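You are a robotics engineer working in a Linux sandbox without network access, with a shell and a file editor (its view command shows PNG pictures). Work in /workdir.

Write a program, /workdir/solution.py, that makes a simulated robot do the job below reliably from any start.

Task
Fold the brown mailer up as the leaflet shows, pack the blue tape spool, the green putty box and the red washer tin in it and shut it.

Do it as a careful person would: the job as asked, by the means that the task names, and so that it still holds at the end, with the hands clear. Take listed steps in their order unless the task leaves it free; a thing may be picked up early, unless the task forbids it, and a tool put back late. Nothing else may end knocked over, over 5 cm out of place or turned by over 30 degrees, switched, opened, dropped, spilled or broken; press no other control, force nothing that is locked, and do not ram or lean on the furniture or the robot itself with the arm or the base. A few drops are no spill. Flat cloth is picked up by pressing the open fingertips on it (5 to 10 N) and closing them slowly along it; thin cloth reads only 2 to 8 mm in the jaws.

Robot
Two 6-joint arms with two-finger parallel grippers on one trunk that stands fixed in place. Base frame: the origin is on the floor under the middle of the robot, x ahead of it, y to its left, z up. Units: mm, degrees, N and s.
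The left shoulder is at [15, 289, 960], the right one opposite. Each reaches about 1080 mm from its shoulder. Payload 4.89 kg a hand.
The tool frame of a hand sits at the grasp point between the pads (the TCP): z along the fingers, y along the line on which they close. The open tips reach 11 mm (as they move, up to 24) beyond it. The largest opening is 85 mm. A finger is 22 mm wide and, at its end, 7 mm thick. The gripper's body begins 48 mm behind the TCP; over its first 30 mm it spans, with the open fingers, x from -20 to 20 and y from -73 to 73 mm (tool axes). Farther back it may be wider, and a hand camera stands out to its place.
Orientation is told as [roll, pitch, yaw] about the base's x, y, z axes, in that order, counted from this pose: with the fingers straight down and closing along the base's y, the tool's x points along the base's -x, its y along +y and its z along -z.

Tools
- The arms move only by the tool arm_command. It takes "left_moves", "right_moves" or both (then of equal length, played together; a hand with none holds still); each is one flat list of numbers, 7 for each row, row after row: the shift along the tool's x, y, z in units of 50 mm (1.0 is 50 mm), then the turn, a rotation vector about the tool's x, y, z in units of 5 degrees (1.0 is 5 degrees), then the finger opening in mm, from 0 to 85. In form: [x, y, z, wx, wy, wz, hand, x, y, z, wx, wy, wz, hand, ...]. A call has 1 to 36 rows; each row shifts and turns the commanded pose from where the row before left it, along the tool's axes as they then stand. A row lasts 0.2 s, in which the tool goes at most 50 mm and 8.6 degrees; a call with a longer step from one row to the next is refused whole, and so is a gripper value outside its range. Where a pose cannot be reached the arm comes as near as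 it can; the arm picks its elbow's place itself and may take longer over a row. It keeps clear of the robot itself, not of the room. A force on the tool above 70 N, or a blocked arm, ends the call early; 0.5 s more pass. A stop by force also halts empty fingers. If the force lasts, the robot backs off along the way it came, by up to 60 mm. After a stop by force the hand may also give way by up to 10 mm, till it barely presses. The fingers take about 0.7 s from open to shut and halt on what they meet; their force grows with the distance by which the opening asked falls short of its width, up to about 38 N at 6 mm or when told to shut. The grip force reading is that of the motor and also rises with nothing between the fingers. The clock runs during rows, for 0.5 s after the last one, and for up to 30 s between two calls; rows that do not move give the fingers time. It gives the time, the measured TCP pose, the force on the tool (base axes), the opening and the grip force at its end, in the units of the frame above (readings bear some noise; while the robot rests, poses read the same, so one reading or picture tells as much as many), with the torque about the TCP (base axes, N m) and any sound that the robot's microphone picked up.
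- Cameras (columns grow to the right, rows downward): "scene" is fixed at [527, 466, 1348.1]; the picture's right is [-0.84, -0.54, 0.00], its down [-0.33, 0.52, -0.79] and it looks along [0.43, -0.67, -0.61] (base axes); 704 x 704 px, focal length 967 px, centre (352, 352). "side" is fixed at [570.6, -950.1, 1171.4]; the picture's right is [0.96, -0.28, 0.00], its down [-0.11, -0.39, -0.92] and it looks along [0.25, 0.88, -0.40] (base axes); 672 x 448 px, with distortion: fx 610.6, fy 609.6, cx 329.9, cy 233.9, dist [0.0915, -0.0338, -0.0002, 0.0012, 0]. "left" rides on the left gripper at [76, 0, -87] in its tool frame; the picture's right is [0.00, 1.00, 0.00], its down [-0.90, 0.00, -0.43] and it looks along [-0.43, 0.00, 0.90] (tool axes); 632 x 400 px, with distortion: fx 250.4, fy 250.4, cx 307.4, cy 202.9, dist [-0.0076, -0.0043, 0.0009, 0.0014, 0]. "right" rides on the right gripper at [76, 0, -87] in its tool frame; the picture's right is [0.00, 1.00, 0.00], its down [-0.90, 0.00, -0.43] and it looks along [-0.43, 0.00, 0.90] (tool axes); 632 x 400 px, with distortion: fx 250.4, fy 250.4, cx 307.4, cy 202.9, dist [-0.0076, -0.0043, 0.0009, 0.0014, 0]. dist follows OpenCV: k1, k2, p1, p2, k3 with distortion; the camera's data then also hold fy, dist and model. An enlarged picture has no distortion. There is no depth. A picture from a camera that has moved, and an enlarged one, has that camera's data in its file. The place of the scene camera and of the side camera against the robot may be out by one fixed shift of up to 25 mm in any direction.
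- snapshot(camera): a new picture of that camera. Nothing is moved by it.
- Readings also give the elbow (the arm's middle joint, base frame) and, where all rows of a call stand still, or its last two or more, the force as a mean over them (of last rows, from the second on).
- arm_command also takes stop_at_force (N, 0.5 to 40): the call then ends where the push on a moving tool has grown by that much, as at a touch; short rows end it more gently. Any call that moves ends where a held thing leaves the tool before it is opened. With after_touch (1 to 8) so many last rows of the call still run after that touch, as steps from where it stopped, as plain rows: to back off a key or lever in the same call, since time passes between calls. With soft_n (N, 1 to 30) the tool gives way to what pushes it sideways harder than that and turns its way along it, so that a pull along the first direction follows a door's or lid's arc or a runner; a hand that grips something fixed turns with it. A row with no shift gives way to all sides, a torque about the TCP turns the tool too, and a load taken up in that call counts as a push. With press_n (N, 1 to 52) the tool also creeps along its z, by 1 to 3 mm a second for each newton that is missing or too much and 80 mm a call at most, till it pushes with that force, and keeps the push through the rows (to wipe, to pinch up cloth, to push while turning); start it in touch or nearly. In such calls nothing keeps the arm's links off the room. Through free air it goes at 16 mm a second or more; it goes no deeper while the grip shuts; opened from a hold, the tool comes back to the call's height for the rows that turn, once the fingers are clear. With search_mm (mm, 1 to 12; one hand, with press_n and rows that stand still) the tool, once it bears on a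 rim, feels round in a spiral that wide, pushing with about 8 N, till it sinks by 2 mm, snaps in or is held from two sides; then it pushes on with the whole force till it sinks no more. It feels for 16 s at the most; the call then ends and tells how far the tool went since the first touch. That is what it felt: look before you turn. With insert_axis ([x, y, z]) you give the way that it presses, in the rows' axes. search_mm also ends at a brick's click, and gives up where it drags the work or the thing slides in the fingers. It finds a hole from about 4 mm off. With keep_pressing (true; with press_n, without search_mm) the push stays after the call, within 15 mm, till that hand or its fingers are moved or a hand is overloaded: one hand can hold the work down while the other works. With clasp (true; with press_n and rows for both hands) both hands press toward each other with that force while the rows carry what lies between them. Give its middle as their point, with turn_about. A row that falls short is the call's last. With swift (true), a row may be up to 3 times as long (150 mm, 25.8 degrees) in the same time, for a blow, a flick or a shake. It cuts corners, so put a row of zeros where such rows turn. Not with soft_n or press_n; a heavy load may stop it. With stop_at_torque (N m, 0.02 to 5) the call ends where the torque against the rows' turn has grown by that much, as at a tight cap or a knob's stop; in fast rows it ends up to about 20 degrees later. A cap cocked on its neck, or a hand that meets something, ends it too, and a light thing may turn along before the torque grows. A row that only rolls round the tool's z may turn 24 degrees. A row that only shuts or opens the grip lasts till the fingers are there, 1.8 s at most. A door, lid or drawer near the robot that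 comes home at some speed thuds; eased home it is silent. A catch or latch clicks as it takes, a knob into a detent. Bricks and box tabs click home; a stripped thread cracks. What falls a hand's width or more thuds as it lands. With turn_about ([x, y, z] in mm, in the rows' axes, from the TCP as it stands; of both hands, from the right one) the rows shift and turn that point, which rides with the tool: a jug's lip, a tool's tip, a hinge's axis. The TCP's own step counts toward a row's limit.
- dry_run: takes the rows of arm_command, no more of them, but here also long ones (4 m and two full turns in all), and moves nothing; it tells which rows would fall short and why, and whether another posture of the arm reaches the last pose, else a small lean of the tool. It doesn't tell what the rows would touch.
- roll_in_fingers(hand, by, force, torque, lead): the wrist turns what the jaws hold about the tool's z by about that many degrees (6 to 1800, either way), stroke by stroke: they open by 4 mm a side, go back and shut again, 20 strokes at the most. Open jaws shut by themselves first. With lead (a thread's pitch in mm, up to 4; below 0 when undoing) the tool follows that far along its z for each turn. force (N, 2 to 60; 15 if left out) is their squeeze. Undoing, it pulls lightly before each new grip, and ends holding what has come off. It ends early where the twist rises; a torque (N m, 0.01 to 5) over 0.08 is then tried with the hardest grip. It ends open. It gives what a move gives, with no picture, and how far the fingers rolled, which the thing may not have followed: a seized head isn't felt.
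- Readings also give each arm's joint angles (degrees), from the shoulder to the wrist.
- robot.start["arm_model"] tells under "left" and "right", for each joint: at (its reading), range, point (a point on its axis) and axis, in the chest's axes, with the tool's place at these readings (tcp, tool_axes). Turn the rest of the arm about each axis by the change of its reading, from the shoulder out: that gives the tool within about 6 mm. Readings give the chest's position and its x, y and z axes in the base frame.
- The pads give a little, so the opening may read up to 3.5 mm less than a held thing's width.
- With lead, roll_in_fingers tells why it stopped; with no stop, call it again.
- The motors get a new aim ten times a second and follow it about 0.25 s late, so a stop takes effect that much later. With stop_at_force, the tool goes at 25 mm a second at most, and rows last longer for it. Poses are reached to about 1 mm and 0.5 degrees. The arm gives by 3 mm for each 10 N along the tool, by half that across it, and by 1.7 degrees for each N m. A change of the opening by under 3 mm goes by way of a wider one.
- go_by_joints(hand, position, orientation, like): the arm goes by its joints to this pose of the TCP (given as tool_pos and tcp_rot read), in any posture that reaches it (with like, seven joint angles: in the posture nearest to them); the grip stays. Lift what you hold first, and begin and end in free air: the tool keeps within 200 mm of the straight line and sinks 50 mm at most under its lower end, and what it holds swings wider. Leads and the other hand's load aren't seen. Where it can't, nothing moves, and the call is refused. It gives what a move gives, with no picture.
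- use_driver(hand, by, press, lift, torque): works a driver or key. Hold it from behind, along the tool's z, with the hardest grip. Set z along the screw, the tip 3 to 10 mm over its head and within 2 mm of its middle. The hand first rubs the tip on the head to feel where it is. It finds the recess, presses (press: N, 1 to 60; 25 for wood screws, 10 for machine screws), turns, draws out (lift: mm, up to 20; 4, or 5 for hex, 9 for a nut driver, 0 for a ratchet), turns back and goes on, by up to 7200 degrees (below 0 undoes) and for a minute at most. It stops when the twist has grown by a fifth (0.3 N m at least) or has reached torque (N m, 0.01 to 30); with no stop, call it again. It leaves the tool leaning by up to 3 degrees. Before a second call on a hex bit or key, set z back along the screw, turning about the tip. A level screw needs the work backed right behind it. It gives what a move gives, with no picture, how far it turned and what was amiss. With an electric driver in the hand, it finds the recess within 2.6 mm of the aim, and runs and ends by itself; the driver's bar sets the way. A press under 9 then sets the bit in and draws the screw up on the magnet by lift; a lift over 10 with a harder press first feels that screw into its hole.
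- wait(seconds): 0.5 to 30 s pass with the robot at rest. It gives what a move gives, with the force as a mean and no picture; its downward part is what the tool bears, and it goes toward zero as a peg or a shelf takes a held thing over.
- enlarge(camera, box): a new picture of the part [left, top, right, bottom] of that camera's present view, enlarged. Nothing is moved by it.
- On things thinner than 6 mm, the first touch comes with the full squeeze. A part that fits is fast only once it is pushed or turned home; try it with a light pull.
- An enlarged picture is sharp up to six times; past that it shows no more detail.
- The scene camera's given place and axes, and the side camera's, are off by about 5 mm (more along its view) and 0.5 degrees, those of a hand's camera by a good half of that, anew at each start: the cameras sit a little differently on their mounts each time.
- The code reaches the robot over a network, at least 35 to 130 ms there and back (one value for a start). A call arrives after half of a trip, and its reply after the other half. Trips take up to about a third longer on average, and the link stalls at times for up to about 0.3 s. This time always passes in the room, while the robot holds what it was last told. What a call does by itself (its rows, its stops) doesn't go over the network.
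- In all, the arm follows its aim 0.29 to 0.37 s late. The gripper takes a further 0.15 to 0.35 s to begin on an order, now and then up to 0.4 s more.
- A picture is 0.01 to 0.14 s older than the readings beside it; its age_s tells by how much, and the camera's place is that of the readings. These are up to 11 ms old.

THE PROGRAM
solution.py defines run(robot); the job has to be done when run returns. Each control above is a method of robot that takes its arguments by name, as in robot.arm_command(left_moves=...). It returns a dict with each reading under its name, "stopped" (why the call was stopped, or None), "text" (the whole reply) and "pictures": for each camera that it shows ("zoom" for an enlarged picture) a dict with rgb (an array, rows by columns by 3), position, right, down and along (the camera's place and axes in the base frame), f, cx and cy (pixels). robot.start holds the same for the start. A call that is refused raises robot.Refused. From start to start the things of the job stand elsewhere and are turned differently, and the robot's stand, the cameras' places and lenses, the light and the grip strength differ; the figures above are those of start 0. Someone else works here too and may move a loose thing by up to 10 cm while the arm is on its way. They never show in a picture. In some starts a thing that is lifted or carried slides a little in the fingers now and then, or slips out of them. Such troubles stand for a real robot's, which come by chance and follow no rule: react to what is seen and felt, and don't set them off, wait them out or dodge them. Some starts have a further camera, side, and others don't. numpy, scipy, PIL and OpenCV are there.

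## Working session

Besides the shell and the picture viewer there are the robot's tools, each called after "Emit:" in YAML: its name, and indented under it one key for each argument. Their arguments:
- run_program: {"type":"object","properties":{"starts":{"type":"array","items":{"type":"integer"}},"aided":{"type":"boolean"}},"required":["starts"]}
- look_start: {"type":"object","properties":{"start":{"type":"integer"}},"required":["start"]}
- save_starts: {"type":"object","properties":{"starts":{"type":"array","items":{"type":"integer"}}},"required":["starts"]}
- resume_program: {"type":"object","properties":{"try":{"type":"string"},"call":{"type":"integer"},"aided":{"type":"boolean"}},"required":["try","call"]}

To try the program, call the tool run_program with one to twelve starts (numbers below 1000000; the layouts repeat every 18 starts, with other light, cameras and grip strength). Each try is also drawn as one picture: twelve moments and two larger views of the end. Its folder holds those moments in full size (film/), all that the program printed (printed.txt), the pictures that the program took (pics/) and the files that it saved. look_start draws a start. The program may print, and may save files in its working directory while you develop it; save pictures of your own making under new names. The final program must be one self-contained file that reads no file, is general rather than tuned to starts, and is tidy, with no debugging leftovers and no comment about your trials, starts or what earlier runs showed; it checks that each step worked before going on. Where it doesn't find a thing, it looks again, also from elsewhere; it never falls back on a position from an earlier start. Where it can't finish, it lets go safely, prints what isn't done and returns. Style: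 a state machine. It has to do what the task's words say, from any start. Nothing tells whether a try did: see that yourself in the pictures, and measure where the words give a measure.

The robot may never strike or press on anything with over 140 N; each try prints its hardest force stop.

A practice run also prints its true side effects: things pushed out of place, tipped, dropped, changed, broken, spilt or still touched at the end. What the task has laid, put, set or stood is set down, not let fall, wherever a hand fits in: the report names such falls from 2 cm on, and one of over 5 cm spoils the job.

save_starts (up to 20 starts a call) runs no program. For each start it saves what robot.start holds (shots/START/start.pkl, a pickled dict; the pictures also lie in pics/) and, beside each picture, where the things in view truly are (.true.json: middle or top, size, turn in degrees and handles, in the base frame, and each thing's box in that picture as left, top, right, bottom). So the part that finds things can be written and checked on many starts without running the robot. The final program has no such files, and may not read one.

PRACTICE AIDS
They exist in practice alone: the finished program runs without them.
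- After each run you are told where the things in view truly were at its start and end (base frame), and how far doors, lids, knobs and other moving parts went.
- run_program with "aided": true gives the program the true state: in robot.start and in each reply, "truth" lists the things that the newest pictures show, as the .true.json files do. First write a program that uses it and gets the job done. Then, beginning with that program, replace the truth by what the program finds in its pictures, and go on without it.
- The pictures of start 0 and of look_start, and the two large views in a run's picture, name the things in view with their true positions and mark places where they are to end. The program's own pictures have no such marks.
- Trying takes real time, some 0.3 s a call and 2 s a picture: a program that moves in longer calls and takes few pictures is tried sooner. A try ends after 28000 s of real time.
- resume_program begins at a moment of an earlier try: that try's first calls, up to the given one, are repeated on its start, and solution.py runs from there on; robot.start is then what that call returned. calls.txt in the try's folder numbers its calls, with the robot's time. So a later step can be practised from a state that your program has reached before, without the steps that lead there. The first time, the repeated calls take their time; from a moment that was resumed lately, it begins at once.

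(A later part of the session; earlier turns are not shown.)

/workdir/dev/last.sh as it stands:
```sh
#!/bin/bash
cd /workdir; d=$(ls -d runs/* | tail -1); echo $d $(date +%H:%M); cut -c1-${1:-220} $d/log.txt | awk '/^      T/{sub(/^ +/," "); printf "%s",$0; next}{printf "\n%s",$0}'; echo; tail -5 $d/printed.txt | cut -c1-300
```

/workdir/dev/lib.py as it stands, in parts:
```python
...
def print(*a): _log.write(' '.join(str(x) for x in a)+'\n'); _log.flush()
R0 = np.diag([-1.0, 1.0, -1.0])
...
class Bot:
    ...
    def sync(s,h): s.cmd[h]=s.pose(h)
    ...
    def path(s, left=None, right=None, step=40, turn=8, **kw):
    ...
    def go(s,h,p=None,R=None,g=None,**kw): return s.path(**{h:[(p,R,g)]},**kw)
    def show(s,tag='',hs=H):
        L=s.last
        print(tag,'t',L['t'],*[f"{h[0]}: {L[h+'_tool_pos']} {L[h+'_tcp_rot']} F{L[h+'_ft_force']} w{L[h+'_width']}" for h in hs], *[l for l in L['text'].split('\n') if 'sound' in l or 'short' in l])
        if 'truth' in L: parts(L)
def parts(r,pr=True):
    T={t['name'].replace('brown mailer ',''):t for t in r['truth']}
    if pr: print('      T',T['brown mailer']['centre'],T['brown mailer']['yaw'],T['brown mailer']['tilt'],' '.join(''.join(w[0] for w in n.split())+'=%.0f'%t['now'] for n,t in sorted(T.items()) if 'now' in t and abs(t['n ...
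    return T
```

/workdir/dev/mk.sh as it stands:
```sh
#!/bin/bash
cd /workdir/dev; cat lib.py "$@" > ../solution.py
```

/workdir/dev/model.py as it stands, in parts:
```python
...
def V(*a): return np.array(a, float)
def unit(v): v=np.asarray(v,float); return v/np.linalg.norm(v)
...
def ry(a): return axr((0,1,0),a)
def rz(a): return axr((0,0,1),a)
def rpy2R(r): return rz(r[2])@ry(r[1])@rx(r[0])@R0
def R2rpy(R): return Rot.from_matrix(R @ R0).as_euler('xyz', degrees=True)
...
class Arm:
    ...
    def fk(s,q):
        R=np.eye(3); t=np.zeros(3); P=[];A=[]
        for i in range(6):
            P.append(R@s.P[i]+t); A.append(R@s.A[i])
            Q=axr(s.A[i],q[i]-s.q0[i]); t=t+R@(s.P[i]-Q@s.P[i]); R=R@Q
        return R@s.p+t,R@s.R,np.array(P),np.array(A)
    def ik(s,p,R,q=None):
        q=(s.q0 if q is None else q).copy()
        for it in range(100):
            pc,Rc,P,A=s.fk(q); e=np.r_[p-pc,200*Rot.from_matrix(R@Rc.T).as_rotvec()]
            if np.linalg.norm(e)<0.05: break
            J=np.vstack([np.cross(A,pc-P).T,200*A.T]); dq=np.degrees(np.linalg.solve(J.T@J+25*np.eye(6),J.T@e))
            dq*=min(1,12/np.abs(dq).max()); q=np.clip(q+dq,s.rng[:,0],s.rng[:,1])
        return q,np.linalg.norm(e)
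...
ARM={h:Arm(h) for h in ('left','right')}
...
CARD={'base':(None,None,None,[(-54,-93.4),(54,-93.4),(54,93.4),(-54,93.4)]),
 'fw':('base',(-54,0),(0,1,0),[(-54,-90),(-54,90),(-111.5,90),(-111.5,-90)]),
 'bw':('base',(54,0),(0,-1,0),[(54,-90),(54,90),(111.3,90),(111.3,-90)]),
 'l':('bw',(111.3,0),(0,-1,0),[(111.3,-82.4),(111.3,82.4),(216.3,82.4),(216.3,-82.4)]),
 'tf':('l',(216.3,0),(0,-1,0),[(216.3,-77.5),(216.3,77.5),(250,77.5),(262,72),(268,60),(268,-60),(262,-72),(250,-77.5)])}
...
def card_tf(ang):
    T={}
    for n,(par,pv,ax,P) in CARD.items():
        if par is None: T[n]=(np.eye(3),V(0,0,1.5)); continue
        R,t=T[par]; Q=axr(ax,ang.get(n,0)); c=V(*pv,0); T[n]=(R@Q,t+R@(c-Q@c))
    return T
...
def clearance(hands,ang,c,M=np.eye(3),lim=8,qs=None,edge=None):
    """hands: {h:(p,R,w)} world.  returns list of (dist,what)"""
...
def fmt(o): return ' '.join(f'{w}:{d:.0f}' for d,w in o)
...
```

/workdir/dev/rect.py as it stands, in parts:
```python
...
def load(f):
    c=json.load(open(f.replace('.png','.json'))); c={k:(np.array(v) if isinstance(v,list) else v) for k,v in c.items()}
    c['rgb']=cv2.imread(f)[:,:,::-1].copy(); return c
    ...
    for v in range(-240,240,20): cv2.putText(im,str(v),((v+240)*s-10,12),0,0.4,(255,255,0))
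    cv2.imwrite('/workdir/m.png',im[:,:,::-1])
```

View /workdir/start0/pics/000_scene.png

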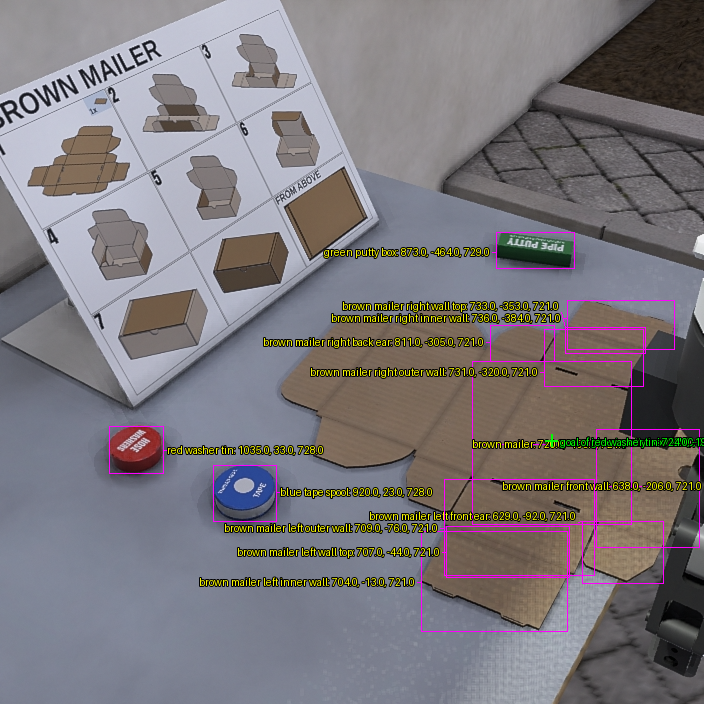

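Emit:
resume_program:
  try: "runs/014_start0"
  call: 16
  aided: true

```text
start 0: the program ran to its end; ended at 92 s after 2 calls; force stops 0; side effects: none; picture: runs/015_start0/film.png
truly, at the start (base frame, mm): brown mailer middle [720.0, -198.0, 721.0], turned -85.0 degrees; blue tape spool middle [920.0, 23.0, 728.0], turned -78.0 degrees; brown mailer inside top [724.0, -198.0, 723.0], turned -85.0 degrees; green putty box middle [873.0, -464.0, 729.0], turned 18.0 degrees; red washer tin middle [1035.0, 33.0, 728.0], turned 89.0 degrees; brown mailer right front ear middle [648.0, -319.0, 721.0], turned to -0.0 degrees (shut 90.0, open 0.0); brown mailer right inner wall middle [736.0, -384.0, 721.0], turned to 0.0 degrees (shut 90.0, open 0.0); brown mailer right wall top middle [733.0, -353.0, 721.0], turned to 0.0 degrees (shut 90.0, open 0.0); brown mailer right outer wall middle [731.0, -320.0, 721.0], turned to -0.0 degrees (shut 90.0, open 0.0); brown mailer left inner wall middle [704.0, -13.0, 721.0], turned to 0.0 degrees (shut 90.0, open 0.0); brown mailer front wall middle [638.0, -206.0, 721.0], turned to -0.0 degrees (shut 90.0, open 0.0); brown mailer left front ear middle [629.0, -92.0, 721.0], turned to -0.0 degrees (shut 90.0, open 0.0); brown mailer left wall top middle [707.0, -44.0, 721.0], turned to 0.0 degrees (shut 90.0, open 0.0); brown mailer left outer wall middle [709.0, -76.0, 721.0], turned to -0.0 degrees (shut 90.0, open 0.0); brown mailer right back ear middle [811.0, -305.0, 721.0], turned to 0.0 degrees (shut 90.0, open 0.0); yellow screen middle [787.0, 305.0, 741.0], turned -90.0 degrees
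truly, at the end (base frame, mm): brown mailer middle [700.0, -187.0, 722.0], turned -87.0 degrees; blue tape spool middle [920.0, 23.0, 728.0], turned -78.0 degrees; brown mailer inside top [704.0, -187.0, 723.0], turned -87.0 degrees; green putty box middle [873.0, -464.0, 729.0], turned 18.0 degrees; red washer tin middle [1035.0, 33.0, 728.0], turned 89.0 degrees; brown mailer right front ear middle [644.0, -304.0, 748.0], turned to -1.1 degrees (shut 90.0, open 0.0); brown mailer front wall middle [638.0, -190.0, 749.0], turned to 73.2 degrees (shut 90.0, open 0.0); brown mailer left inner wall middle [691.0, -1.0, 722.0], turned to -0.0 degrees (shut 90.0, open 0.0); brown mailer right outer wall middle [707.0, -310.0, 722.0], turned to 0.0 degrees (shut 90.0, open 0.0); brown mailer left front ear middle [632.0, -77.0, 748.0], turned to -1.1 degrees (shut 90.0, open 0.0); brown mailer right wall top middle [708.0, -342.0, 722.0], turned to -0.0 degrees (shut 90.0, open 0.0); brown mailer left wall top middle [693.0, -33.0, 722.0], turned to 0.0 degrees (shut 90.0, open 0.0); brown mailer right inner wall middle [710.0, -374.0, 722.0], turned to -0.0 degrees (shut 90.0, open 0.0); brown mailer left outer wall middle [694.0, -65.0, 722.0], turned to -0.0 degrees (shut 90.0, open 0.0); brown mailer right back ear middle [788.0, -297.0, 722.0], turned to 0.1 degrees (shut 90.0, open 0.0); brown mailer back wall middle [784.0, -183.0, 722.0], turned to 0.1 degrees (shut 90.0, open 0.0)
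truly, parts that move: brown mailer right front ear turns from 90 (shut) to 0 (open) degrees: -0 at the start, -5.6 to -0 on the way, -1.1 at the end; brown mailer right inner wall turns from 90 (shut) to 0 (open) degrees: 0 at the start, 0 to 0 on the way, -0 at the end; brown mailer right wall top turns from 90 (shut) to 0 (open) degrees: 0 at the start, 0 to 0 on the way, -0 at the end; brown mailer right outer wall turns from 90 (shut) to 0 (open) degrees: -0 at the start, -0 to 0.2 on the way, 0 at the end; brown mailer left inner wall turns from 90 (shut) to 0 (open) degrees: 0 at the start, 0 to 0 on the way, -0 at the end; brown mailer front wall turns from 90 (shut) to 0 (open) degrees: -0 at the start, -1.8 to 141.1 on the way, 73.2 at the end; brown mailer left front ear turns from 90 (shut) to 0 (open) degrees: -0 at the start, -5.6 to 0.4 on the way, -1.1 at the end; brown mailer left wall top turns from 90 (shut) to 0 (open) degrees: 0 at the start, 0 to 0 on the way, 0 at the end
```

```bash
cd /workdir; dev/last.sh 300; cat runs/015_start0/calls.txt | tail -5 | cut -c1-300
```

```text
runs/015_start0 19:01

SHORT ['left hand out of reach, approached as far as the arm can: row 14 (row 14: joint 6 at its end (1 is at the shoulder); short by 9.0 mm and 6.0 degrees)']
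 t 91.7 l: [609.9, 101.9, 906.4] [12.2, 15.2, 171.1] F[-0.8, 0.5, 0.2] w58.0 r: [559.8, -279.4, 899.0] [-0.1, -29.9, 0.2] F[0.2, 0.8, 0.4] w0.1 left hand out of reach, approached as far as the arm can: row 14 (row 14: joint 6 at its end (1 is at the shoulder); short by 9.0 mm and 6.0 degrees) T [700.0, -187.0, 722.0] -87.0 0 fw=73 lfe=-1 rfe=-1
ABORT
14 71.5 s arm_command
15 75.4 s arm_command
16 84.0 s wait
17 87.5 s arm_command
18 91.7 s arm_command
```

```bash
cd /workdir; cat > dev/t2.py <<'E'
import json,glob,sys
sys.path.insert(0,'/workdir/dev')
from model import *
ims=[]
for k in range(18):
    T={}
    for f in glob.glob(f'/workdir/shots/{k}/pics/*.true.json'):
        d=json.load(open(f))
        for t in (d if isinstance(d,list) else d['things']): T[t['name']]=t
    if k==0: print([ (n,{a:b for a,b in t.items() if a!='box'}) for n,t in T.items() if 'mailer' not in n][:4])
    S=0.28; im=np.full((230,330,3),255,np.uint8)
    pr=lambda P:np.int32(np.c_[(520-P[:,1])*S,(1320-P[:,0])*S])
    for x in (600,800,1000,1200): cv2.polylines(im,[pr(np.array([[x,600],[x,-700]]))],0,(220,220,220))
    for y in (-400,-200,0,200,400): cv2.polylines(im,[pr(np.array([[400,y],[1400,y]]))],0,(220,220,220) if y else (150,150,150))
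    m=T['brown mailer']; c=V(*m['centre']); M=rz(m['yaw']+90)
    for n,(a,b,cc,P) in CARD.items(): cv2.polylines(im,[pr(np.c_[np.array(P),np.zeros(len(P))]@M.T+c)],1,(40,90,150))
    for n,t in T.items():
        if 'mailer' in n: continue
        s=t.get('size',[20,20,20]); 
        if 'centre' not in t or t['centre'][2]<700: continue
        Q=np.array([[1,1,0],[1,-1,0],[-1,-1,0],[-1,1,0]])*V(s[0]/2,s[1]/2,0)@rz(t['yaw']).T+V(*t['centre'])
        col={'blue tape spool':(255,0,0),'red washer tin':(0,0,255),'green putty box':(0,160,0)}.get(n)
        if col: cv2.fillPoly(im,[pr(Q)],col)
        else: cv2.polylines(im,[pr(Q)],1,(90,90,90))
    cv2.putText(im,str(k),(3,15),0,0.5,(0,0,0)); cv2.rectangle(im,(0,0),(329,229),(0,0,0)); ims.append(im)
ims+= [ims[0]*0+255]*2
cv2.imwrite('/workdir/m.png',np.vstack([np.hstack(ims[i:i+4]) for i in range(0,20,4)]))
E
python3 dev/t2.py
```

```text
[('blue tape spool', {'name': 'blue tape spool', 'centre': [920.0, 23.0, 728.0], 'size': [52.0, 52.0, 16.0], 'yaw': -78.0, 'tilt': 0, 'foot_top_z': [720.0, 736.0]}), ('green putty box', {'name': 'green putty box', 'centre': [873.0, -464.0, 729.0], 'size': [85.0, 30.0, 18.0], 'yaw': 18.0, 'tilt': 0, 'foot_top_z': [720.0, 738.0]}), ('red washer tin', {'name': 'red washer tin', 'centre': [1035.0, 33.0, 728.0], 'size': [46.0, 46.0, 16.0], 'yaw': 89.0, 'tilt': 0, 'foot_top_z': [720.0, 736.0]}), ('yellow screen', {'name': 'yellow screen', 'centre': [787.0, 305.0, 741.0], 'size': [16.0, 16.0, 26.0], 'yaw': -90.0, 'tilt': 0, 'foot_top_z': [728.0, 754.0]})]
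```

View /workdir/m.png

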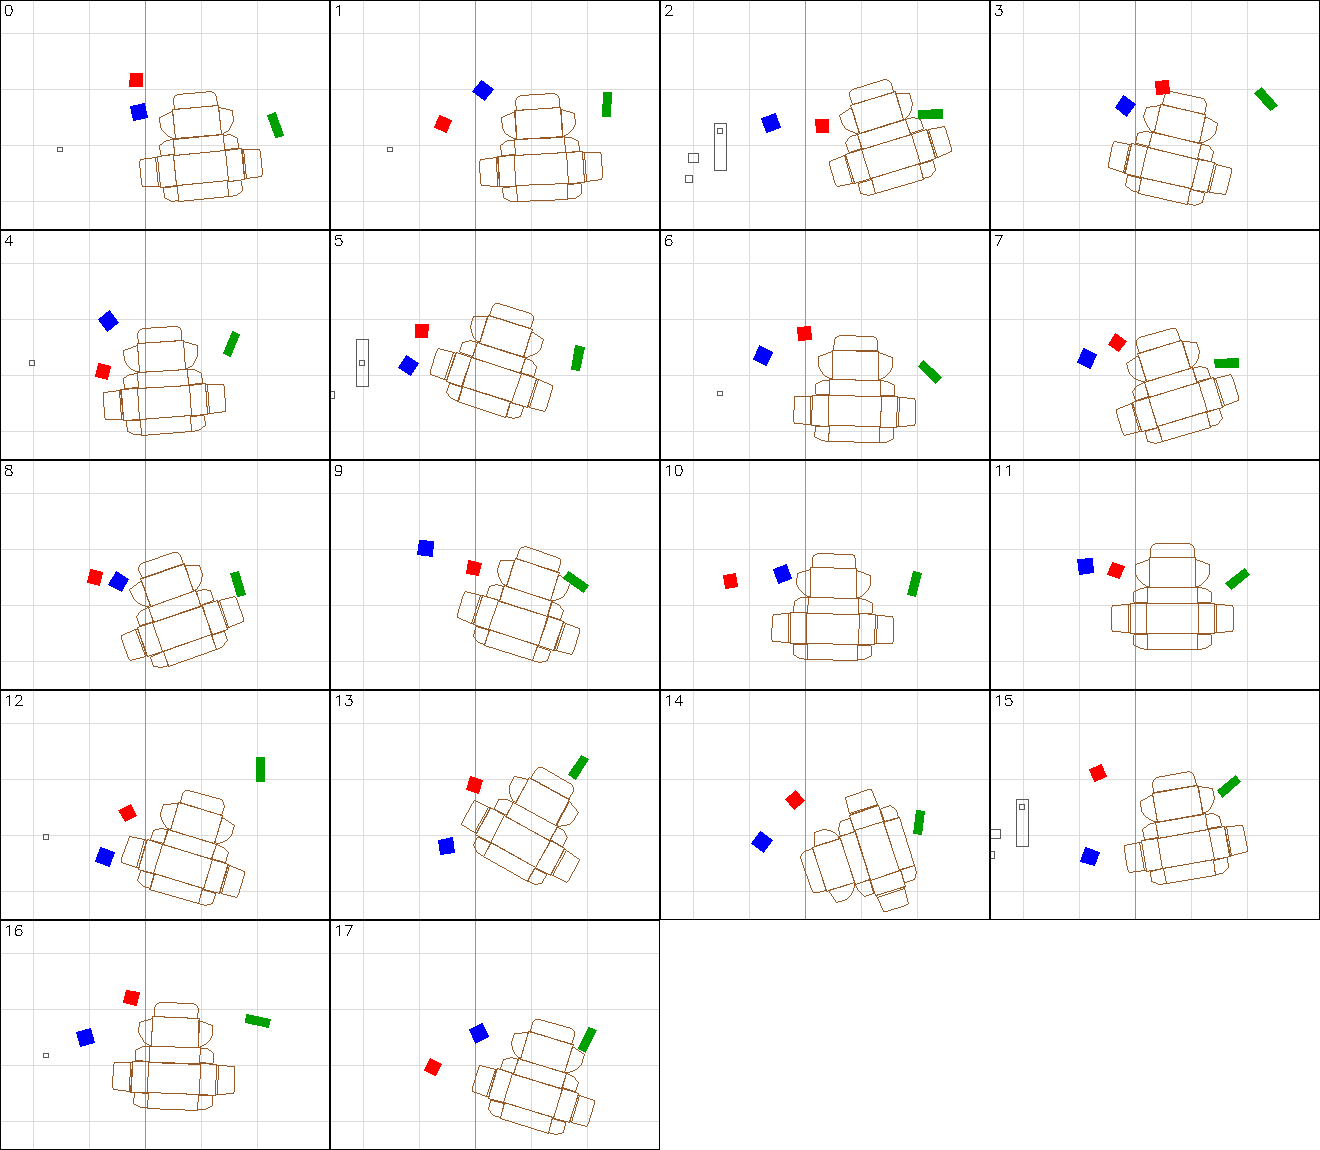

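```bash
cd /workdir; cat >> dev/model.py <<'E'
def grip(panel,ang,c,M,uv,d,flip=1):
    R,t=card_tf(ang)[panel]; z=V(np.cos(np.radians(d)),np.sin(np.radians(d)),0); y=V(0,0,flip)
    return c+M@(R@V(*uv,0)+t), M@R@np.c_[np.cross(y,z),y,z]
def track(h,poses,q=None):
    """follow poses from the start posture; returns joint lists"""
    A=ARM[h]; q=A.q0.copy() if q is None else q; out=[]
    for p,R in poses:
        p0,R0_,_,_=A.fk(q); rv=Rot.from_matrix(R0_.T@R).as_rotvec()
        for f in np.linspace(0,1,int(np.linalg.norm(rv)/0.3)+2)[1:]: q,e=A.ik(p0+f*(p-p0),R0_@Rot.from_rotvec(f*rv).as_matrix(),q)
        out.append((q,e))
    return out
E
cat > dev/t3.py <<'E'
import sys
sys.path.insert(0,'/workdir/dev')
from model import *
print(ARM['right'].rng.T, ARM['left'].rng.T)
for cy in (-200,-100):
  for beta,flip in ((0,-1),(20,-1),(30,-1),(45,1),(60,1)):
    print('cy',cy,'beta',beta,flip); qs={}
    P=[grip('rbe',{'bw':a},V(686,cy,720+max(0,80-a*1.5)),np.eye(3),(92,-118),90+beta,flip) for a in (90,45,0)]
    qs['right']=track('right',P)[-1][0]
    for a in (0,45,90,120,135,145,155):
        c=V(686,cy,720+max(0,80-a*1.5)); ang={'bw':a}
        p,R=grip('rbe',ang,c,np.eye(3),(92,-118),90+beta,flip)
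        o=[x for x in clearance({'right':(p,R,3)},ang,c,qs=qs,edge=622) if not ('pad' in x[1] or 'fol' in x[1]) or 'base' in x[1] or 'ow' in x[1]]
        print('   ',a,np.round(qs['right']),fmt(o))
E
python3 dev/t3.py
```

```text
[[-170.  -95.    2.  -66. -170. -175.]
 [ 170.  112.  164.  273.  170.  175.]] [[-170.  -95.    2.  -66. -170. -175.]
 [ 170.  112.  164.  273.  170.  175.]]
cy -200 beta 0 -1
    0 [-22.  68.  56.  34.  22.  90.] r.box/riw:-12
    45 [-22.  70.  58.  38.  22.  45.] r.cpl+/table:-14 r.box/riw:-13 r.box/table:-11 r.drv+/table:-9 r.palm/table:-0 r.arm/table:-0 r.body/table:4 r.arm/riw:18
    90 [-23.  67.  65.  42.  23.  -0.] r.box/table:-14 r.box/riw:-9 r.arm/table:-1 r.body/table:2 r.arm/riw:14
    120 [-23.  66.  70.  46.  23. -30.] r.box/table:-22 r.cpl-/table:-9 r.cpl-/riw:-7 r.arm/table:-7 r.body/table:-4 r.drv-/table:-3 r.cpl-/rwt:-2 r.cpl-/row:-0 r.palm/table:-0 r.elb-/table:6 r.arm/riw:8
    135 [-24.  66.  71.  47.  24. -45.] r.cpl-/table:-26 r.box/table:-24 r.drv-/table:-21 r.palm/table:-13 r.arm/table:-13 r.palm/riw:-11 r.body/table:-8 r.cpl-/rwt:-7 r.cpl-/row:-7 r.elb-/table:-4 r.spr-/table:2 r.arm/riw:4
    145 [-24.  66.  72.  48.  24. -55.] r.cpl-/table:-36 r.drv-/table:-33 r.box/table:-24 r.palm/table:-21 r.arm/table:-18 r.palm/riw:-16 r.body/table:-15 r.elb-/table:-11 r.cpl-/rwt:-7 r.cpl-/row:-7 r.spr-/table:-3 r.arm/riw:2 r.pad-/base:5
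    155 [-24.  66.  73.  49.  24. -65.] r.cpl-/table:-46 r.drv-/table:-43 r.palm/table:-28 r.arm/table:-23 r.box/table:-23 r.body/table:-20 r.elb-/table:-18 r.palm/riw:-14 r.spr-/table:-7 r.elb-/row:-6 r.spr-/rwt:-6 r.arm/riw:-1 r.pad-/base:2
cy -200 beta 20 -1
    0 [-18.  84.  22.  16.  38.  90.] 
    45 [-19.  68.  55.  57.  36.  67.] r.cpl+/table:3 r.drv+/table:7
    90 [-22.  55.  84.  93.  29.  41.] 
    120 [-24.  52.  97. 112.  22.  20.] r.box/riw:2 r.box/table:5 r.cpl-/rwt:7 r.pad-/row:7 r.pad-/base:8
    135 [-25.  53. 101. 118.  17.   7.] r.cpl-/table:-10 r.cpl-/riw:-7 r.drv-/table:-5 r.cpl-/rwt:-3 r.cpl-/row:-2 r.box/table:-1 r.elb-/table:3 r.pad-/base:6
    145 [-25.  54. 103. 120.  14.  -4.] r.cpl-/table:-23 r.drv-/table:-20 r.cpl-/row:-7 r.cpl-/rwt:-7 r.cpl-/riw:-7 r.box/table:-6 r.elb-/table:-5 r.palm/table:-3 r.pad-/base:4 r.spr-/table:6 r.body/table:6 r.arm/table:9 r.arm/riw:15
    155 [-26.  55. 103. 117.  11. -18.] r.cpl-/table:-36 r.drv-/table:-34 r.palm/table:-15 r.elb-/table:-13 r.palm/riw:-12 r.box/table:-10 r.elb-/row:-6 r.body/table:-5 r.arm/table:-4 r.spr-/rwt:-2 r.spr-/table:0 r.pad-/base:2 r.arm/riw:5
cy -200 beta 30 -1
    0 [-20. 112.   2. -66.  38.  89.] r REACH [-20. 112.   2. -66.  38.  89.]:-315 r.arm/table:-132 r.arm/table:-121 r.arm/table:-120 r.arm/table:-120 r.arm/table:-119
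    45 [-21. 112.   2. -66.  37.  73.] r REACH [-21. 112.   2. -66.  37.  73.]:-425 r.arm/table:-132 r.arm/table:-121 r.arm/table:-120 r.arm/table:-120 r.arm/table:-119 r.arm/riw:3
    90 [-23. 112.   2. -66.  29.  52.] r REACH [-23. 112.   2. -66.  29.  52.]:-521 r.arm/table:-129 r.arm/table:-121 r.arm/table:-120 r.arm/table:-120 r.arm/table:-119 r.arm/riw:18
    120 [-23.  50. 104. 140.  26.  41.] r.pad-/row:6
    135 [-24.  53. 109. 157.  21.  35.] r.cpl-/riw:-3 r.cpl-/table:-2 r.cpl-/rwt:0 r.cpl-/row:1 r.drv-/table:2 r.elb-/table:6 r.pad-/base:7
    145 [-25.  57. 110. 168.  17.  33.] r.cpl-/table:-16 r.drv-/table:-14 r.cpl-/riw:-7 r.cpl-/rwt:-7 r.cpl-/row:-6 r.elb-/table:-2 r.box/table:4 r.palm/table:5 r.pad-/base:5
    155 [-26.  62. 110. 181.  12.  32.] r.cpl-/table:-31 r.drv-/table:-29 r.elb-/table:-11 r.palm/table:-9 r.palm/riw:-8 r.elb-/row:-7 r.box/table:-3 r.cpl-/rwt:-1 r.body/table:2 r.spr-/table:2 r.pad-/base:2 r.arm/table:5 r.arm/riw:8
cy -200 beta 45 1
    0 [-18. 112.   2. -66.  48. -90.] r REACH [-18. 112.   2. -66.  48. -90.]:-318 r.arm/table:-134 r.arm/table:-121 r.arm/table:-120 r.arm/table:-120 r.arm/table:-119 r.box/rlw:5 r.pad+/row:8
    45 [ -19.  112.    2.  -66.   46. -100.] r REACH [ -19.  112.    2.  -66.   46. -100.]:-455 r.arm/table:-134 r.arm/table:-121 r.arm/table:-120 r.arm/table:-120 r.arm/table:-119 r.arm/riw:-15 r.box/rlw:5 r.pad+/row:8
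    90 [ -21.  112.    2.  -66.   40. -114.] r REACH [ -21.  112.    2.  -66.   40. -114.]:-575 r.arm/table:-132 r.arm/table:-121 r.arm/table:-120 r.arm/table:-120 r.arm/table:-119 r.arm/riw:1 r.box/rlw:5
    120 [ -20.   53.  140.  -66.   38. -119.] r REACH [ -20.   53.  140.  -66.   38. -119.]:-436 r.pad+/row:4 r.box/rlw:5
    135 [ -22.   62.  131.  -66.   33. -119.] r REACH [ -22.   62.  131.  -66.   33. -119.]:-358 r.pad+/row:2 r.cpl+/riw:4 r.box/rlw:5 r.cpl+/rwt:5 r.pad+/base:7
    145 [ -23.   68.  123.  -66.   29. -118.] r REACH [ -23.   68.  123.  -66.   29. -118.]:-307 r.cpl+/table:-8 r.cpl+/riw:-7 r.drv+/table:-6 r.cpl+/rwt:-5 r.cpl+/row:-3 r.elb+/table:2 r.pad+/base:5 r.box/rlw:5
    155 [ -24.   74.  115.  -66.   25. -113.] r REACH [ -24.   74.  115.  -66.   25. -113.]:-257 r.cpl+/table:-24 r.drv+/table:-23 r.elb+/table:-8 r.elb+/row:-6 r.drv+/riw:-6 r.cpl+/rwt:-2 r.palm/table:-0 r.pad+/base:2 r.spr+/table:5 r.box/rlw:5 r.cam/table:5
cy -200 beta 60 1
    0 [-15. 112.   2. -66.  59. -89.] r REACH [-15. 112.   2. -66.  59. -89.]:-323 r.arm/table:-137 r.arm/table:-121 r.arm/table:-120 r.arm/table:-120 r.arm/table:-119 r.box/rlw:-12 r.pad+/row:7
    45 [-16. 112.   2. -66.  57. -94.] r REACH [-16. 112.   2. -66.  57. -94.]:-475 r.arm/table:-136 r.arm/table:-121 r.arm/table:-120 r.arm/table:-120 r.arm/table:-119 r.arm/riw:-32 r.box/rlw:-12 r.pad+/row:7 r.arm/rwt:12
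    90 [ -18.  112.    2.  -66.   53. -103.] r REACH [ -18.  112.    2.  -66.   53. -103.]:-614 r.arm/table:-135 r.arm/table:-121 r.arm/table:-120 r.arm/table:-120 r.arm/table:-119 r.arm/riw:-21 r.box/rlw:-12 r.pad+/row:8
    120 [ -16.   49.  143.  -66.   53. -107.] r REACH [ -16.   49.  143.  -66.   53. -107.]:-423 r.box/rlw:-12 r.pad+/row:3
    135 [ -18.   59.  134.  -66.   49. -106.] r REACH [ -18.   59.  134.  -66.   49. -106.]:-333 r.box/rlw:-12 r.pad+/row:1 r.pad+/base:7
    145 [ -19.   65.  127.  -66.   46. -105.] r REACH [ -19.   65.  127.  -66.   46. -105.]:-276 r.box/rlw:-12 r.cpl+/riw:-3 r.cpl+/rwt:-3 r.drv+/row:-1 r.cpl+/table:-0 r.drv+/table:1 r.drv+/rfe:2 r.pad+/base:3 r.elb+/table:6
    155 [ -19.   71.  120.  -66.   43. -102.] r REACH [ -19.   71.  120.  -66.   43. -102.]:-222 r.cpl+/table:-19 r.drv+/table:-18 r.box/rlw:-12 r.cpl+/row:-7 r.elb+/table:-5 r.drv+/rwt:-3 r.drv+/riw:-1 r.cpl+/rfe:0 r.pad+/base:1 r.palm/table:7 r.spr+/table:8
cy -100 beta 0 -1
    0 [-14.  66.  60.  36.  14.  90.] r.box/riw:-12
    45 [-14.  69.  62.  40.  14.  45.] r.cpl+/table:-14 r.box/riw:-13 r.box/table:-11 r.drv+/table:-9 r.palm/table:-0 r.arm/table:-0 r.body/table:4 r.arm/riw:18
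    90 [-15.  66.  69.  44.  15.   0.] r.box/table:-14 r.box/riw:-9 r.arm/table:-1 r.body/table:2 r.arm/riw:14
    120 [-15.  64.  73.  47.  15. -30.] r.box/table:-22 r.cpl-/table:-9 r.cpl-/riw:-7 r.arm/table:-7 r.body/table:-4 r.drv-/table:-3 r.cpl-/rwt:-2 r.cpl-/row:-0 r.palm/table:-0 r.elb-/table:6 r.arm/riw:8
    135 [-15.  64.  75.  49.  15. -45.] r.cpl-/table:-26 r.box/table:-24 r.drv-/table:-21 r.palm/table:-13 r.arm/table:-13 r.palm/riw:-11 r.body/table:-8 r.cpl-/rwt:-7 r.cpl-/row:-7 r.elb-/table:-4 r.spr-/table:2 r.arm/riw:4
    145 [-15.  64.  75.  50.  15. -55.] r.cpl-/table:-36 r.drv-/table:-33 r.box/table:-24 r.palm/table:-21 r.arm/table:-18 r.palm/riw:-16 r.body/table:-15 r.elb-/table:-11 r.cpl-/rwt:-7 r.cpl-/row:-7 r.spr-/table:-3 r.arm/riw:2 r.pad-/base:5
    155 [-16.  65.  76.  51.  16. -65.] r.cpl-/table:-46 r.drv-/table:-43 r.palm/table:-28 r.arm/table:-23 r.box/table:-23 r.body/table:-20 r.elb-/table:-18 r.palm/riw:-14 r.spr-/table:-7 r.elb-/row:-6 r.spr-/rwt:-6 r.arm/riw:-1 r.pad-/base:2
cy -100 beta 20 -1
    0 [-11.  81.  28.  19.  31.  90.] 
    45 [-12.  66.  60.  65.  30.  73.] r.cpl+/table:3 r.drv+/table:7
    90 [-14.  54.  88. 110.  24.  55.] 
    120 [-15.  54. 101. 141.  18.  43.] r.box/riw:2 r.box/table:5 r.cpl-/rwt:7 r.pad-/row:7 r.pad-/base:8
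    135 [-15.  58. 104. 158.  14.  39.] r.cpl-/table:-10 r.cpl-/riw:-7 r.drv-/table:-5 r.cpl-/rwt:-3 r.cpl-/row:-2 r.box/table:-1 r.elb-/table:3 r.pad-/base:6
    145 [-16.  61. 105. 170.  11.  37.] r.cpl-/table:-23 r.drv-/table:-20 r.cpl-/row:-7 r.cpl-/rwt:-7 r.cpl-/riw:-7 r.box/table:-6 r.elb-/table:-5 r.palm/table:-3 r.pad-/base:4 r.spr-/table:6 r.body/table:6 r.arm/table:9 r.arm/riw:15
    155 [-16.  66. 104. 184.   9.  38.] r.cpl-/table:-36 r.drv-/table:-34 r.palm/table:-15 r.elb-/table:-13 r.palm/riw:-12 r.box/table:-10 r.elb-/row:-6 r.body/table:-5 r.arm/table:-4 r.spr-/rwt:-2 r.spr-/table:0 r.pad-/base:2 r.arm/riw:5
cy -100 beta 30 -1
    0 [-12. 112.   2. -66.  32.  90.] r REACH [-12. 112.   2. -66.  32.  90.]:-316 r.arm/table:-130 r.arm/table:-121 r.arm/table:-120 r.arm/table:-120 r.arm/table:-119
    45 [-13. 112.   2. -66.  30.  79.] r REACH [-13. 112.   2. -66.  30.  79.]:-441 r.arm/table:-130 r.arm/table:-121 r.arm/table:-120 r.arm/table:-120 r.arm/table:-119 r.arm/riw:14
    90 [-15. 112.   2. -66.  26.  70.] r REACH [-15. 112.   2. -66.  26.  70.]:-570 r.arm/table:-128 r.arm/table:-121 r.arm/table:-120 r.arm/table:-120 r.arm/table:-119
    120 [-14.  63. 128. -66.  26.  62.] r REACH [-14.  63. 128. -66.  26.  62.]:-424 r.pad-/row:6
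    135 [-14.  70. 119. -66.  22.  62.] r REACH [-14.  70. 119. -66.  22.  62.]:-361 r.cpl-/riw:-3 r.cpl-/table:-2 r.cpl-/rwt:0 r.cpl-/row:1 r.drv-/table:2 r.elb-/table:6 r.pad-/base:7
    145 [-15.  74. 112. -66.  20.  64.] r REACH [-15.  74. 112. -66.  20.  64.]:-318 r.cpl-/table:-16 r.drv-/table:-14 r.cpl-/riw:-7 r.cpl-/rwt:-7 r.cpl-/row:-6 r.elb-/table:-2 r.box/table:4 r.palm/table:5 r.pad-/base:5
    155 [-15.  79. 104. -66.  17.  68.] r REACH [-15.  79. 104. -66.  17.  68.]:-274 r.cpl-/table:-31 r.drv-/table:-29 r.elb-/table:-11 r.palm/table:-9 r.palm/riw:-8 r.elb-/row:-7 r.box/table:-3 r.cpl-/rwt:-1 r.body/table:2 r.spr-/table:2 r.pad-/base:2
cy -100 beta 45 1
    0 [-11. 112.   2. -66.  41. -91.] r REACH [-11. 112.   2. -66.  41. -91.]:-317 r.arm/table:-133 r.arm/table:-121 r.arm/table:-120 r.arm/table:-120 r.arm/table:-119 r.box/rlw:5 r.pad+/row:8
    45 [-12. 112.   2. -66.  39. -95.] r REACH [-12. 112.   2. -66.  39. -95.]:-464 r.arm/table:-132 r.arm/table:-121 r.arm/table:-120 r.arm/table:-120 r.arm/table:-119 r.arm/riw:-2 r.box/rlw:5 r.pad+/row:8
    90 [-13. 112.   2. -66.  35. -98.] r REACH [-13. 112.   2. -66.  35. -98.]:-613 r.arm/table:-131 r.arm/table:-121 r.arm/table:-120 r.arm/table:-120 r.arm/table:-119 r.box/rlw:5 r.arm/riw:7
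    120 [ -10.   57.  133.  -66.   41. -104.] r REACH [ -10.   57.  133.  -66.   41. -104.]:-402 r.pad+/row:4 r.box/rlw:5
    135 [ -11.   64.  125.  -66.   38. -103.] r REACH [ -11.   64.  125.  -66.   38. -103.]:-325 r.pad+/row:2 r.cpl+/riw:4 r.box/rlw:5 r.cpl+/rwt:5 r.pad+/base:7
    145 [ -12.   69.  119.  -66.   36. -101.] r REACH [ -12.   69.  119.  -66.   36. -101.]:-277 r.cpl+/table:-8 r.cpl+/riw:-7 r.drv+/table:-6 r.cpl+/rwt:-5 r.cpl+/row:-3 r.elb+/table:2 r.pad+/base:5 r.box/rlw:5
    155 [-12.  74. 112. -66.  34. -99.] r REACH [-12.  74. 112. -66.  34. -99.]:-230 r.cpl+/table:-24 r.drv+/table:-23 r.elb+/table:-8 r.elb+/row:-6 r.drv+/riw:-6 r.cpl+/rwt:-2 r.palm/table:-0 r.pad+/base:2 r.spr+/table:5 r.box/rlw:5 r.cam/table:5
cy -100 beta 60 1
    0 [ -8. 112.   2. -66.  52. -90.] r REACH [ -8. 112.   2. -66.  52. -90.]:-322 r.arm/table:-135 r.arm/table:-121 r.arm/table:-120 r.arm/table:-120 r.arm/table:-119 r.box/rlw:-12 r.pad+/row:7
    45 [-10. 112.   2. -66.  49. -91.] r REACH [-10. 112.   2. -66.  49. -91.]:-479 r.arm/table:-135 r.arm/table:-121 r.arm/table:-120 r.arm/table:-120 r.arm/table:-119 r.arm/riw:-22 r.box/rlw:-12 r.pad+/row:7
    90 [ -5.  33. 153. -66.  60. -95.] r REACH [ -5.  33. 153. -66.  60. -95.]:-589 r.box/rlw:-12 r.pad+/row:8
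    120 [ -6.  51. 138. -66.  57. -96.] r REACH [ -6.  51. 138. -66.  57. -96.]:-409 r.box/rlw:-12 r.pad+/row:3
    135 [ -6.  60. 130. -66.  56. -95.] r REACH [ -6.  60. 130. -66.  56. -95.]:-324 r.box/rlw:-12 r.pad+/row:1 r.pad+/base:7
    145 [ -6.  66. 124. -66.  55. -95.] r REACH [ -6.  66. 124. -66.  55. -95.]:-271 r.box/rlw:-12 r.cpl+/riw:-3 r.cpl+/rwt:-3 r.drv+/row:-1 r.cpl+/table:-0 r.drv+/table:1 r.drv+/rfe:2 r.pad+/base:3 r.elb+/table:6
    155 [ -7.  71. 117. -66.  54. -94.] r REACH [ -7.  71. 117. -66.  54. -94.]:-220 r.cpl+/table:-19 r.drv+/table:-18 r.box/rlw:-12 r.cpl+/row:-7 r.elb+/table:-5 r.drv+/rwt:-3 r.drv+/riw:-1 r.cpl+/rfe:0 r.pad+/base:1 r.palm/table:7 r.spr+/table:8
```

```bash
cd /workdir; cat >> dev/model.py <<'E'
def scan(tag,seq,lim=6,ok=(),edge=None,q0=None):
    """seq: list of (label,hands,ang,c,M); prints the worst clearance per pair"""
    qs={h:(q0 or {}).get(h) if (q0 or {}).get(h) is not None else track(h,[seq[0][1][h][:2]])[-1][0] for h in seq[0][1]}; worst={}; Q={h:[] for h in qs}
    for lab,hands,ang,c,M in seq:
        for d,w in clearance(hands,ang,c,M,lim=lim,qs=qs,edge=edge):
            w=w.split(' [')[0]
            if any(k in w for k in ok): continue
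            if w not in worst or d<worst[w][0]: worst[w]=(d,lab)
        for h in qs: Q[h].append(qs[h].copy())
    mar={h[0]:int(np.minimum(np.array(Q[h])-ARM[h].rng[:,0],ARM[h].rng[:,1]-np.array(Q[h])).min()) for h in qs}
    sing={h[0]:int(np.abs(np.array(Q[h])[:,4]).min()) for h in qs}
    print(tag,'margin',mar,'q5',sing,' '.join(f'{w}:{d:.0f}@{l}' for w,(d,l) in sorted(worst.items(),key=lambda x:x[1][0])[:8]))
    return qs
def C(a): return np.cos(np.radians(a))
def S(a): return np.sin(np.radians(a))
E
cat > dev/t3.py <<'E'
import sys
sys.path.insert(0,'/workdir/dev')
from model import *
I=np.eye(3)
for cx,cy in ((600,-200),(658,-150),(720,-200),(600,-100),(720,-100),(658,0)):
    c=V(cx,cy,810); seq=[]
    L=grip('fw',{},c,I,(-66.5,30),0,-1)
    for a in list(range(0,156,15))+[155]:
        R=rpy2R([np.interp(a,[0,30,100],[85,80,45]),0,0]); r=np.interp(a,[0,45,120],[110,110,70]); off=13
        tp=c+V(54+r*C(a)+off*S(a),-72,1.5+r*S(a)-off*C(a))
        seq.append((a,{'left':L+(3,),'right':(tp-24*R[:,2],R,0)},{'bw':a},c,I))
    scan(f'{cx},{cy}',seq,ok=('pad','fol','l.spr','l.elb'),edge=cx-36)
print(R2rpy(L[1]),L[1][:,0])
E
python3 dev/t3.py
```

```text
600,-200 margin {'l': 23, 'r': 48} q5 {'l': 146, 'r': 20} r.spr+/rlw:-7@15 r.spr-/rlw:-7@60 r.cpl+/rlw:-7@75
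658,-150 margin {'l': 30, 'r': 45} q5 {'l': 139, 'r': 15} r.spr+/rlw:-7@15 r.spr-/rlw:-7@60 r.cpl+/rlw:-7@75
720,-200 margin {'l': 29, 'r': 24} q5 {'l': 137, 'r': 18} r.spr+/rlw:-7@15 r.spr-/rlw:-7@60 r.cpl+/rlw:-7@75
600,-100 margin {'l': 20, 'r': 48} q5 {'l': 140, 'r': 13} r.spr+/rlw:-7@15 r.spr-/rlw:-7@60 r.cpl+/rlw:-7@75
720,-100 margin {'l': 29, 'r': 36} q5 {'l': 131, 'r': 11} r.spr+/rlw:-7@15 r.spr-/rlw:-7@60 r.cpl+/rlw:-7@75
658,0 margin {'l': 12, 'r': 47} q5 {'l': 127, 'r': 6} r.spr+/rlw:-7@15 r.spr-/rlw:-7@60 r.cpl+/rlw:-7@75
[-90.   0.  90.] [ 0. -1.  0.]
```

```bash
cd /workdir; cat > dev/t3.py <<'E'
import sys
sys.path.insert(0,'/workdir/dev')
from model import *
I=np.eye(3)
for cx,cy in ((600,-200),(658,-150),(720,-200),(720,-100)):
    c=V(cx,cy,830); seq=[]
    L=grip('fw',{},c,I,(-66.5,30),0,1)
    for a in list(range(0,156,15))+[155]:
        f=lambda *y:np.interp(a,[0,45,90,130,155],y)
        R=rz(f(0,8,20,10,0))@rpy2R([f(97,88,55,45,45),0,0]); r=f(100,100,85,55,50); off=f(9,14,13,14,7)
        tp=c+V(54+r*C(a)+off*S(a),-f(90,90,80,65,65),1.5+r*S(a)-off*C(a))
        seq.append((a,{'left':L+(3,),'right':(tp-24*R[:,2],R,0)},{'bw':a},c,I))
        if cx==600: print(a,fmt([x for x in clearance({'right':seq[-1][1]['right']},{'bw':a},c,lim=4)][:3]))
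    scan(f'{cx},{cy}',seq,ok=('pad','fol','l.spr','l.elb'),edge=cx-36)
E
python3 dev/t3.py
```

```text
0 r.fol+/rlw:-3
15 r.fol+/rlw:-3
30 r.fol+/rlw:-3
45 r.elb+/rlw:-2
60 r.cpl+/rlw:-7 r.pad+/l:3
75 r.cpl+/rlw:-4 r.pad+/l:0
90 r.pad+/l:1 r.pad+/rlw:1
105 r.pad-/rlw:1 r.pad-/l:1
120 r.pad-/l:1 r.pad-/bw:3 r.pad-/rlw:4
135 r.pad-/bw:0 r.pad-/l:0
150 r.pad-/l:-2 r.pad-/bw:-1 r.fol-/rlw:3
155 r.pad-/l:-2 r.pad-/bw:-2 r.fol-/rlw:3
600,-200 margin {'l': 23, 'r': 41} q5 {'l': 146, 'r': 22} r.cpl+/rlw:-7@60 r.elb+/rlw:-2@45
658,-150 margin {'l': 30, 'r': 28} q5 {'l': 139, 'r': 17} r.cpl+/rlw:-7@60 r.elb+/rlw:-2@45
720,-200 margin {'l': 31, 'r': 0} q5 {'l': 137, 'r': 16} r REACH:-604@155 r.arm/table:-132@135 r.cpl+/rlw:-7@60 r.elb+/rlw:-2@45
720,-100 margin {'l': 30, 'r': 0} q5 {'l': 131, 'r': 11} r REACH:-636@155 r.arm/table:-131@155 r.cpl+/rlw:-7@60 r.elb+/rlw:-2@45
```

```bash
cd /workdir; cat > dev/t3.py <<'E'
import sys
sys.path.insert(0,'/workdir/dev')
from model import *
def frame(z,x): z=unit(z); x=unit(x-z*(x@z)); return np.c_[x,np.cross(z,x),z]
for cx,cy,yaw in ((600,-200,-10),(600,-100,-10),(658,-150,-10),(720,-200,-10),(720,-100,-10),(600,-150,0)):
    c=V(cx,cy,830); seq=[]; M=rz(yaw)
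    L=grip('fw',{},c,M,(-66.5,30),0,1)
    for a in list(range(0,156,15))+[155]:
        f=lambda *y:np.interp(a,[0,45,90,130,155],y)
        be=f(0,5,35,45,45); Q=ry(-min(a,90)); R=M@Q@frame(V(-S(be),C(be),f(.15,.15,.15,.05,0)),V(0,0,1)); r=f(100,100,85,55,50); off=f(13,13,13,14,7)
        tp=c+M@V(54+r*C(a)+off*S(a),-f(90,90,80,65,65),1.5+r*S(a)-off*C(a))
        seq.append((a,{'left':L+(3,),'right':(tp-24*R[:,2],R,0)},{'bw':a},c,M))
        if cy==-200 and cx==600: print(a,fmt([x for x in clearance({'right':seq[-1][1]['right']},{'bw':a},c,M,lim=4)][:2]),end=' | ')
    scan(f'{cx},{cy}',seq,ok=('pad','fol','l.spr','l.elb'),edge=cx-36)
E
python3 dev/t3.py
```

```text
0 r.spr+/rlw:-1 | 15 r.spr+/rlw:-1 | 30 r.spr+/rlw:-1 | 45 r.spr+/rlw:-0 | 60 r.spr-/rlw:-1 r.pad+/l:2 | 75 r.spr+/rlw:-0 r.pad+/l:0 | 90 r.spr-/rlw:-0 r.pad-/l:1 | 105 r.pad-/l:1 r.pad-/rlw:1 | 120 r.pad-/l:1 r.fol-/rlw:3 | 135 r.pad-/l:-0 r.pad-/bw:1 | 150 r.pad-/l:-2 r.pad-/bw:-2 | 155 r.pad-/l:-2 r.pad-/bw:-2 | 600,-200 margin {'l': 28, 'r': 43} q5 {'l': 132, 'r': 17} r.spr+/rlw:-1@0 r.spr-/rlw:-1@60 r.arm/table:15@0
600,-100 margin {'l': 15, 'r': 41} q5 {'l': 125, 'r': 11} r.spr+/rlw:-1@0 r.spr-/rlw:-1@60 r.arm/table:15@0
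658,-150 margin {'l': 25, 'r': 35} q5 {'l': 124, 'r': 12} r.spr+/rlw:-1@0 r.spr-/rlw:-1@60 r.arm/table:15@0
720,-200 margin {'l': 35, 'r': 0} q5 {'l': 124, 'r': 14} r REACH:-54@15 r.arm/table:-24@0 r.spr+/rlw:-1@0 r.spr-/rlw:-1@60
720,-100 margin {'l': 25, 'r': 0} q5 {'l': 116, 'r': 9} r REACH:-183@0 r.arm/table:-123@0 r.spr+/rlw:-1@0 r.spr-/rlw:-1@60
600,-150 margin {'l': 26, 'r': 39} q5 {'l': 143, 'r': 19} r.spr+/rlw:-1@0 r.spr-/rlw:-1@60 r.arm/table:15@0
```

```bash
cd /workdir; cat >> dev/lib.py <<'E'
def C(a): return np.cos(np.radians(a))
def S(a): return np.sin(np.radians(a))
def axes(z,x): z=unit(z); x=unit(x-z*(x@z)); return np.c_[x,np.cross(z,x),z]
def tipl(w): return 24.2-57*(1-np.sqrt(1-((w/2-5)/57)**2))
def tframe(b):
    T=parts(b.last,0); c=V(*T['brown mailer']['centre']); c[2]=720; return c,rz(T['brown mailer']['yaw']+90)
E
cat > dev/e8.py <<'E'
def main(robot):
    b=Bot(robot); h='left'; EDGE=622
    c=V(720,-198,720); M=rz(5); R=M@R0
    b.path(left=[(c+V(0,0,100),R,85),(c+V(0,0,18),R,85)],right=[(V(550,-520,950),None,None)])
    b.last=robot.arm_command(left_moves=[0,0,0,0,0,0,85]*5,press_n=10); b.show('press',[h]); b.sync(h)
    b.go(h,V(648,-170,b.cmd[h][0][2]),R0,step=5); b.show('drag',[h])
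    c,M=tframe(b); b.go(h,b.cmd[h][0]+V(EDGE+35-c[0],0,0),step=5)
    b.go(h,V(650,-170,850)); b.show('up',[h])
    c,M=tframe(b)
    def hold(a,r,v=35):
        Q=M@ry(a); return c+M@V(-54,v,1.5)+Q@V(-r,0,0),Q@axes(V(1,0,0),V(0,1,0))
    b.path(left=[hold(90,140)+(30,),hold(45,140)+(30,),hold(0,110)+(30,),hold(0,30)+(30,)])
    b.path(left=[hold(0,12.5)+(30,)],stop_at_force=3); b.show('in',[h])
    b.go(h,g=0); b.last=robot.wait(seconds=1); b.show('grip',[h])
    c=c+V(0,0,120); b.path(left=[hold(0,12.5)+(0,)],step=15); b.show('lift',[h])
    c=V(600,-170,840); M=np.eye(3); b.path(left=[hold(0,12.5)+(0,)],step=15); b.show('there',[h])
    def push(a,dv=0,do=0):
        f=lambda *y:np.interp(a,[0,45,90,130,155],y)
        be=f(0,5,35,45,45); R=M@ry(-min(a,90))@axes(V(-S(be),C(be),f(.12,.15,.15,.05,0)),V(0,0,1)); r=f(100,100,85,55,50); off=f(13,13,13,14,7)+do
        tp=c+M@V(54+r*C(a)+off*S(a),-f(90,90,80,65,65)-dv,1.5+r*S(a)-off*C(a))
        return tp-24*R[:,2],R,0
    b.path(right=[push(90,200),push(45,150),push(0,80,30),push(0,0,30)]); b.show('under')
    robot.snapshot(camera='side')
    for lo,hi in ((0,30),(30,60),(60,90),(90,130),(130,155)):
        b.path(right=[push(x) for x in np.arange(lo,hi+1,5)]); b.last=robot.wait(seconds=0.5); b.show(hi)
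    robot.snapshot(camera='side')
    b.path(right=[push(x) for x in np.arange(155,59,-10)]+[push(60,120)]); b.last=robot.wait(seconds=1); b.show('rel')
    robot.snapshot(camera='side')
E
dev/mk.sh e8.py
```

```text
(no output)
```

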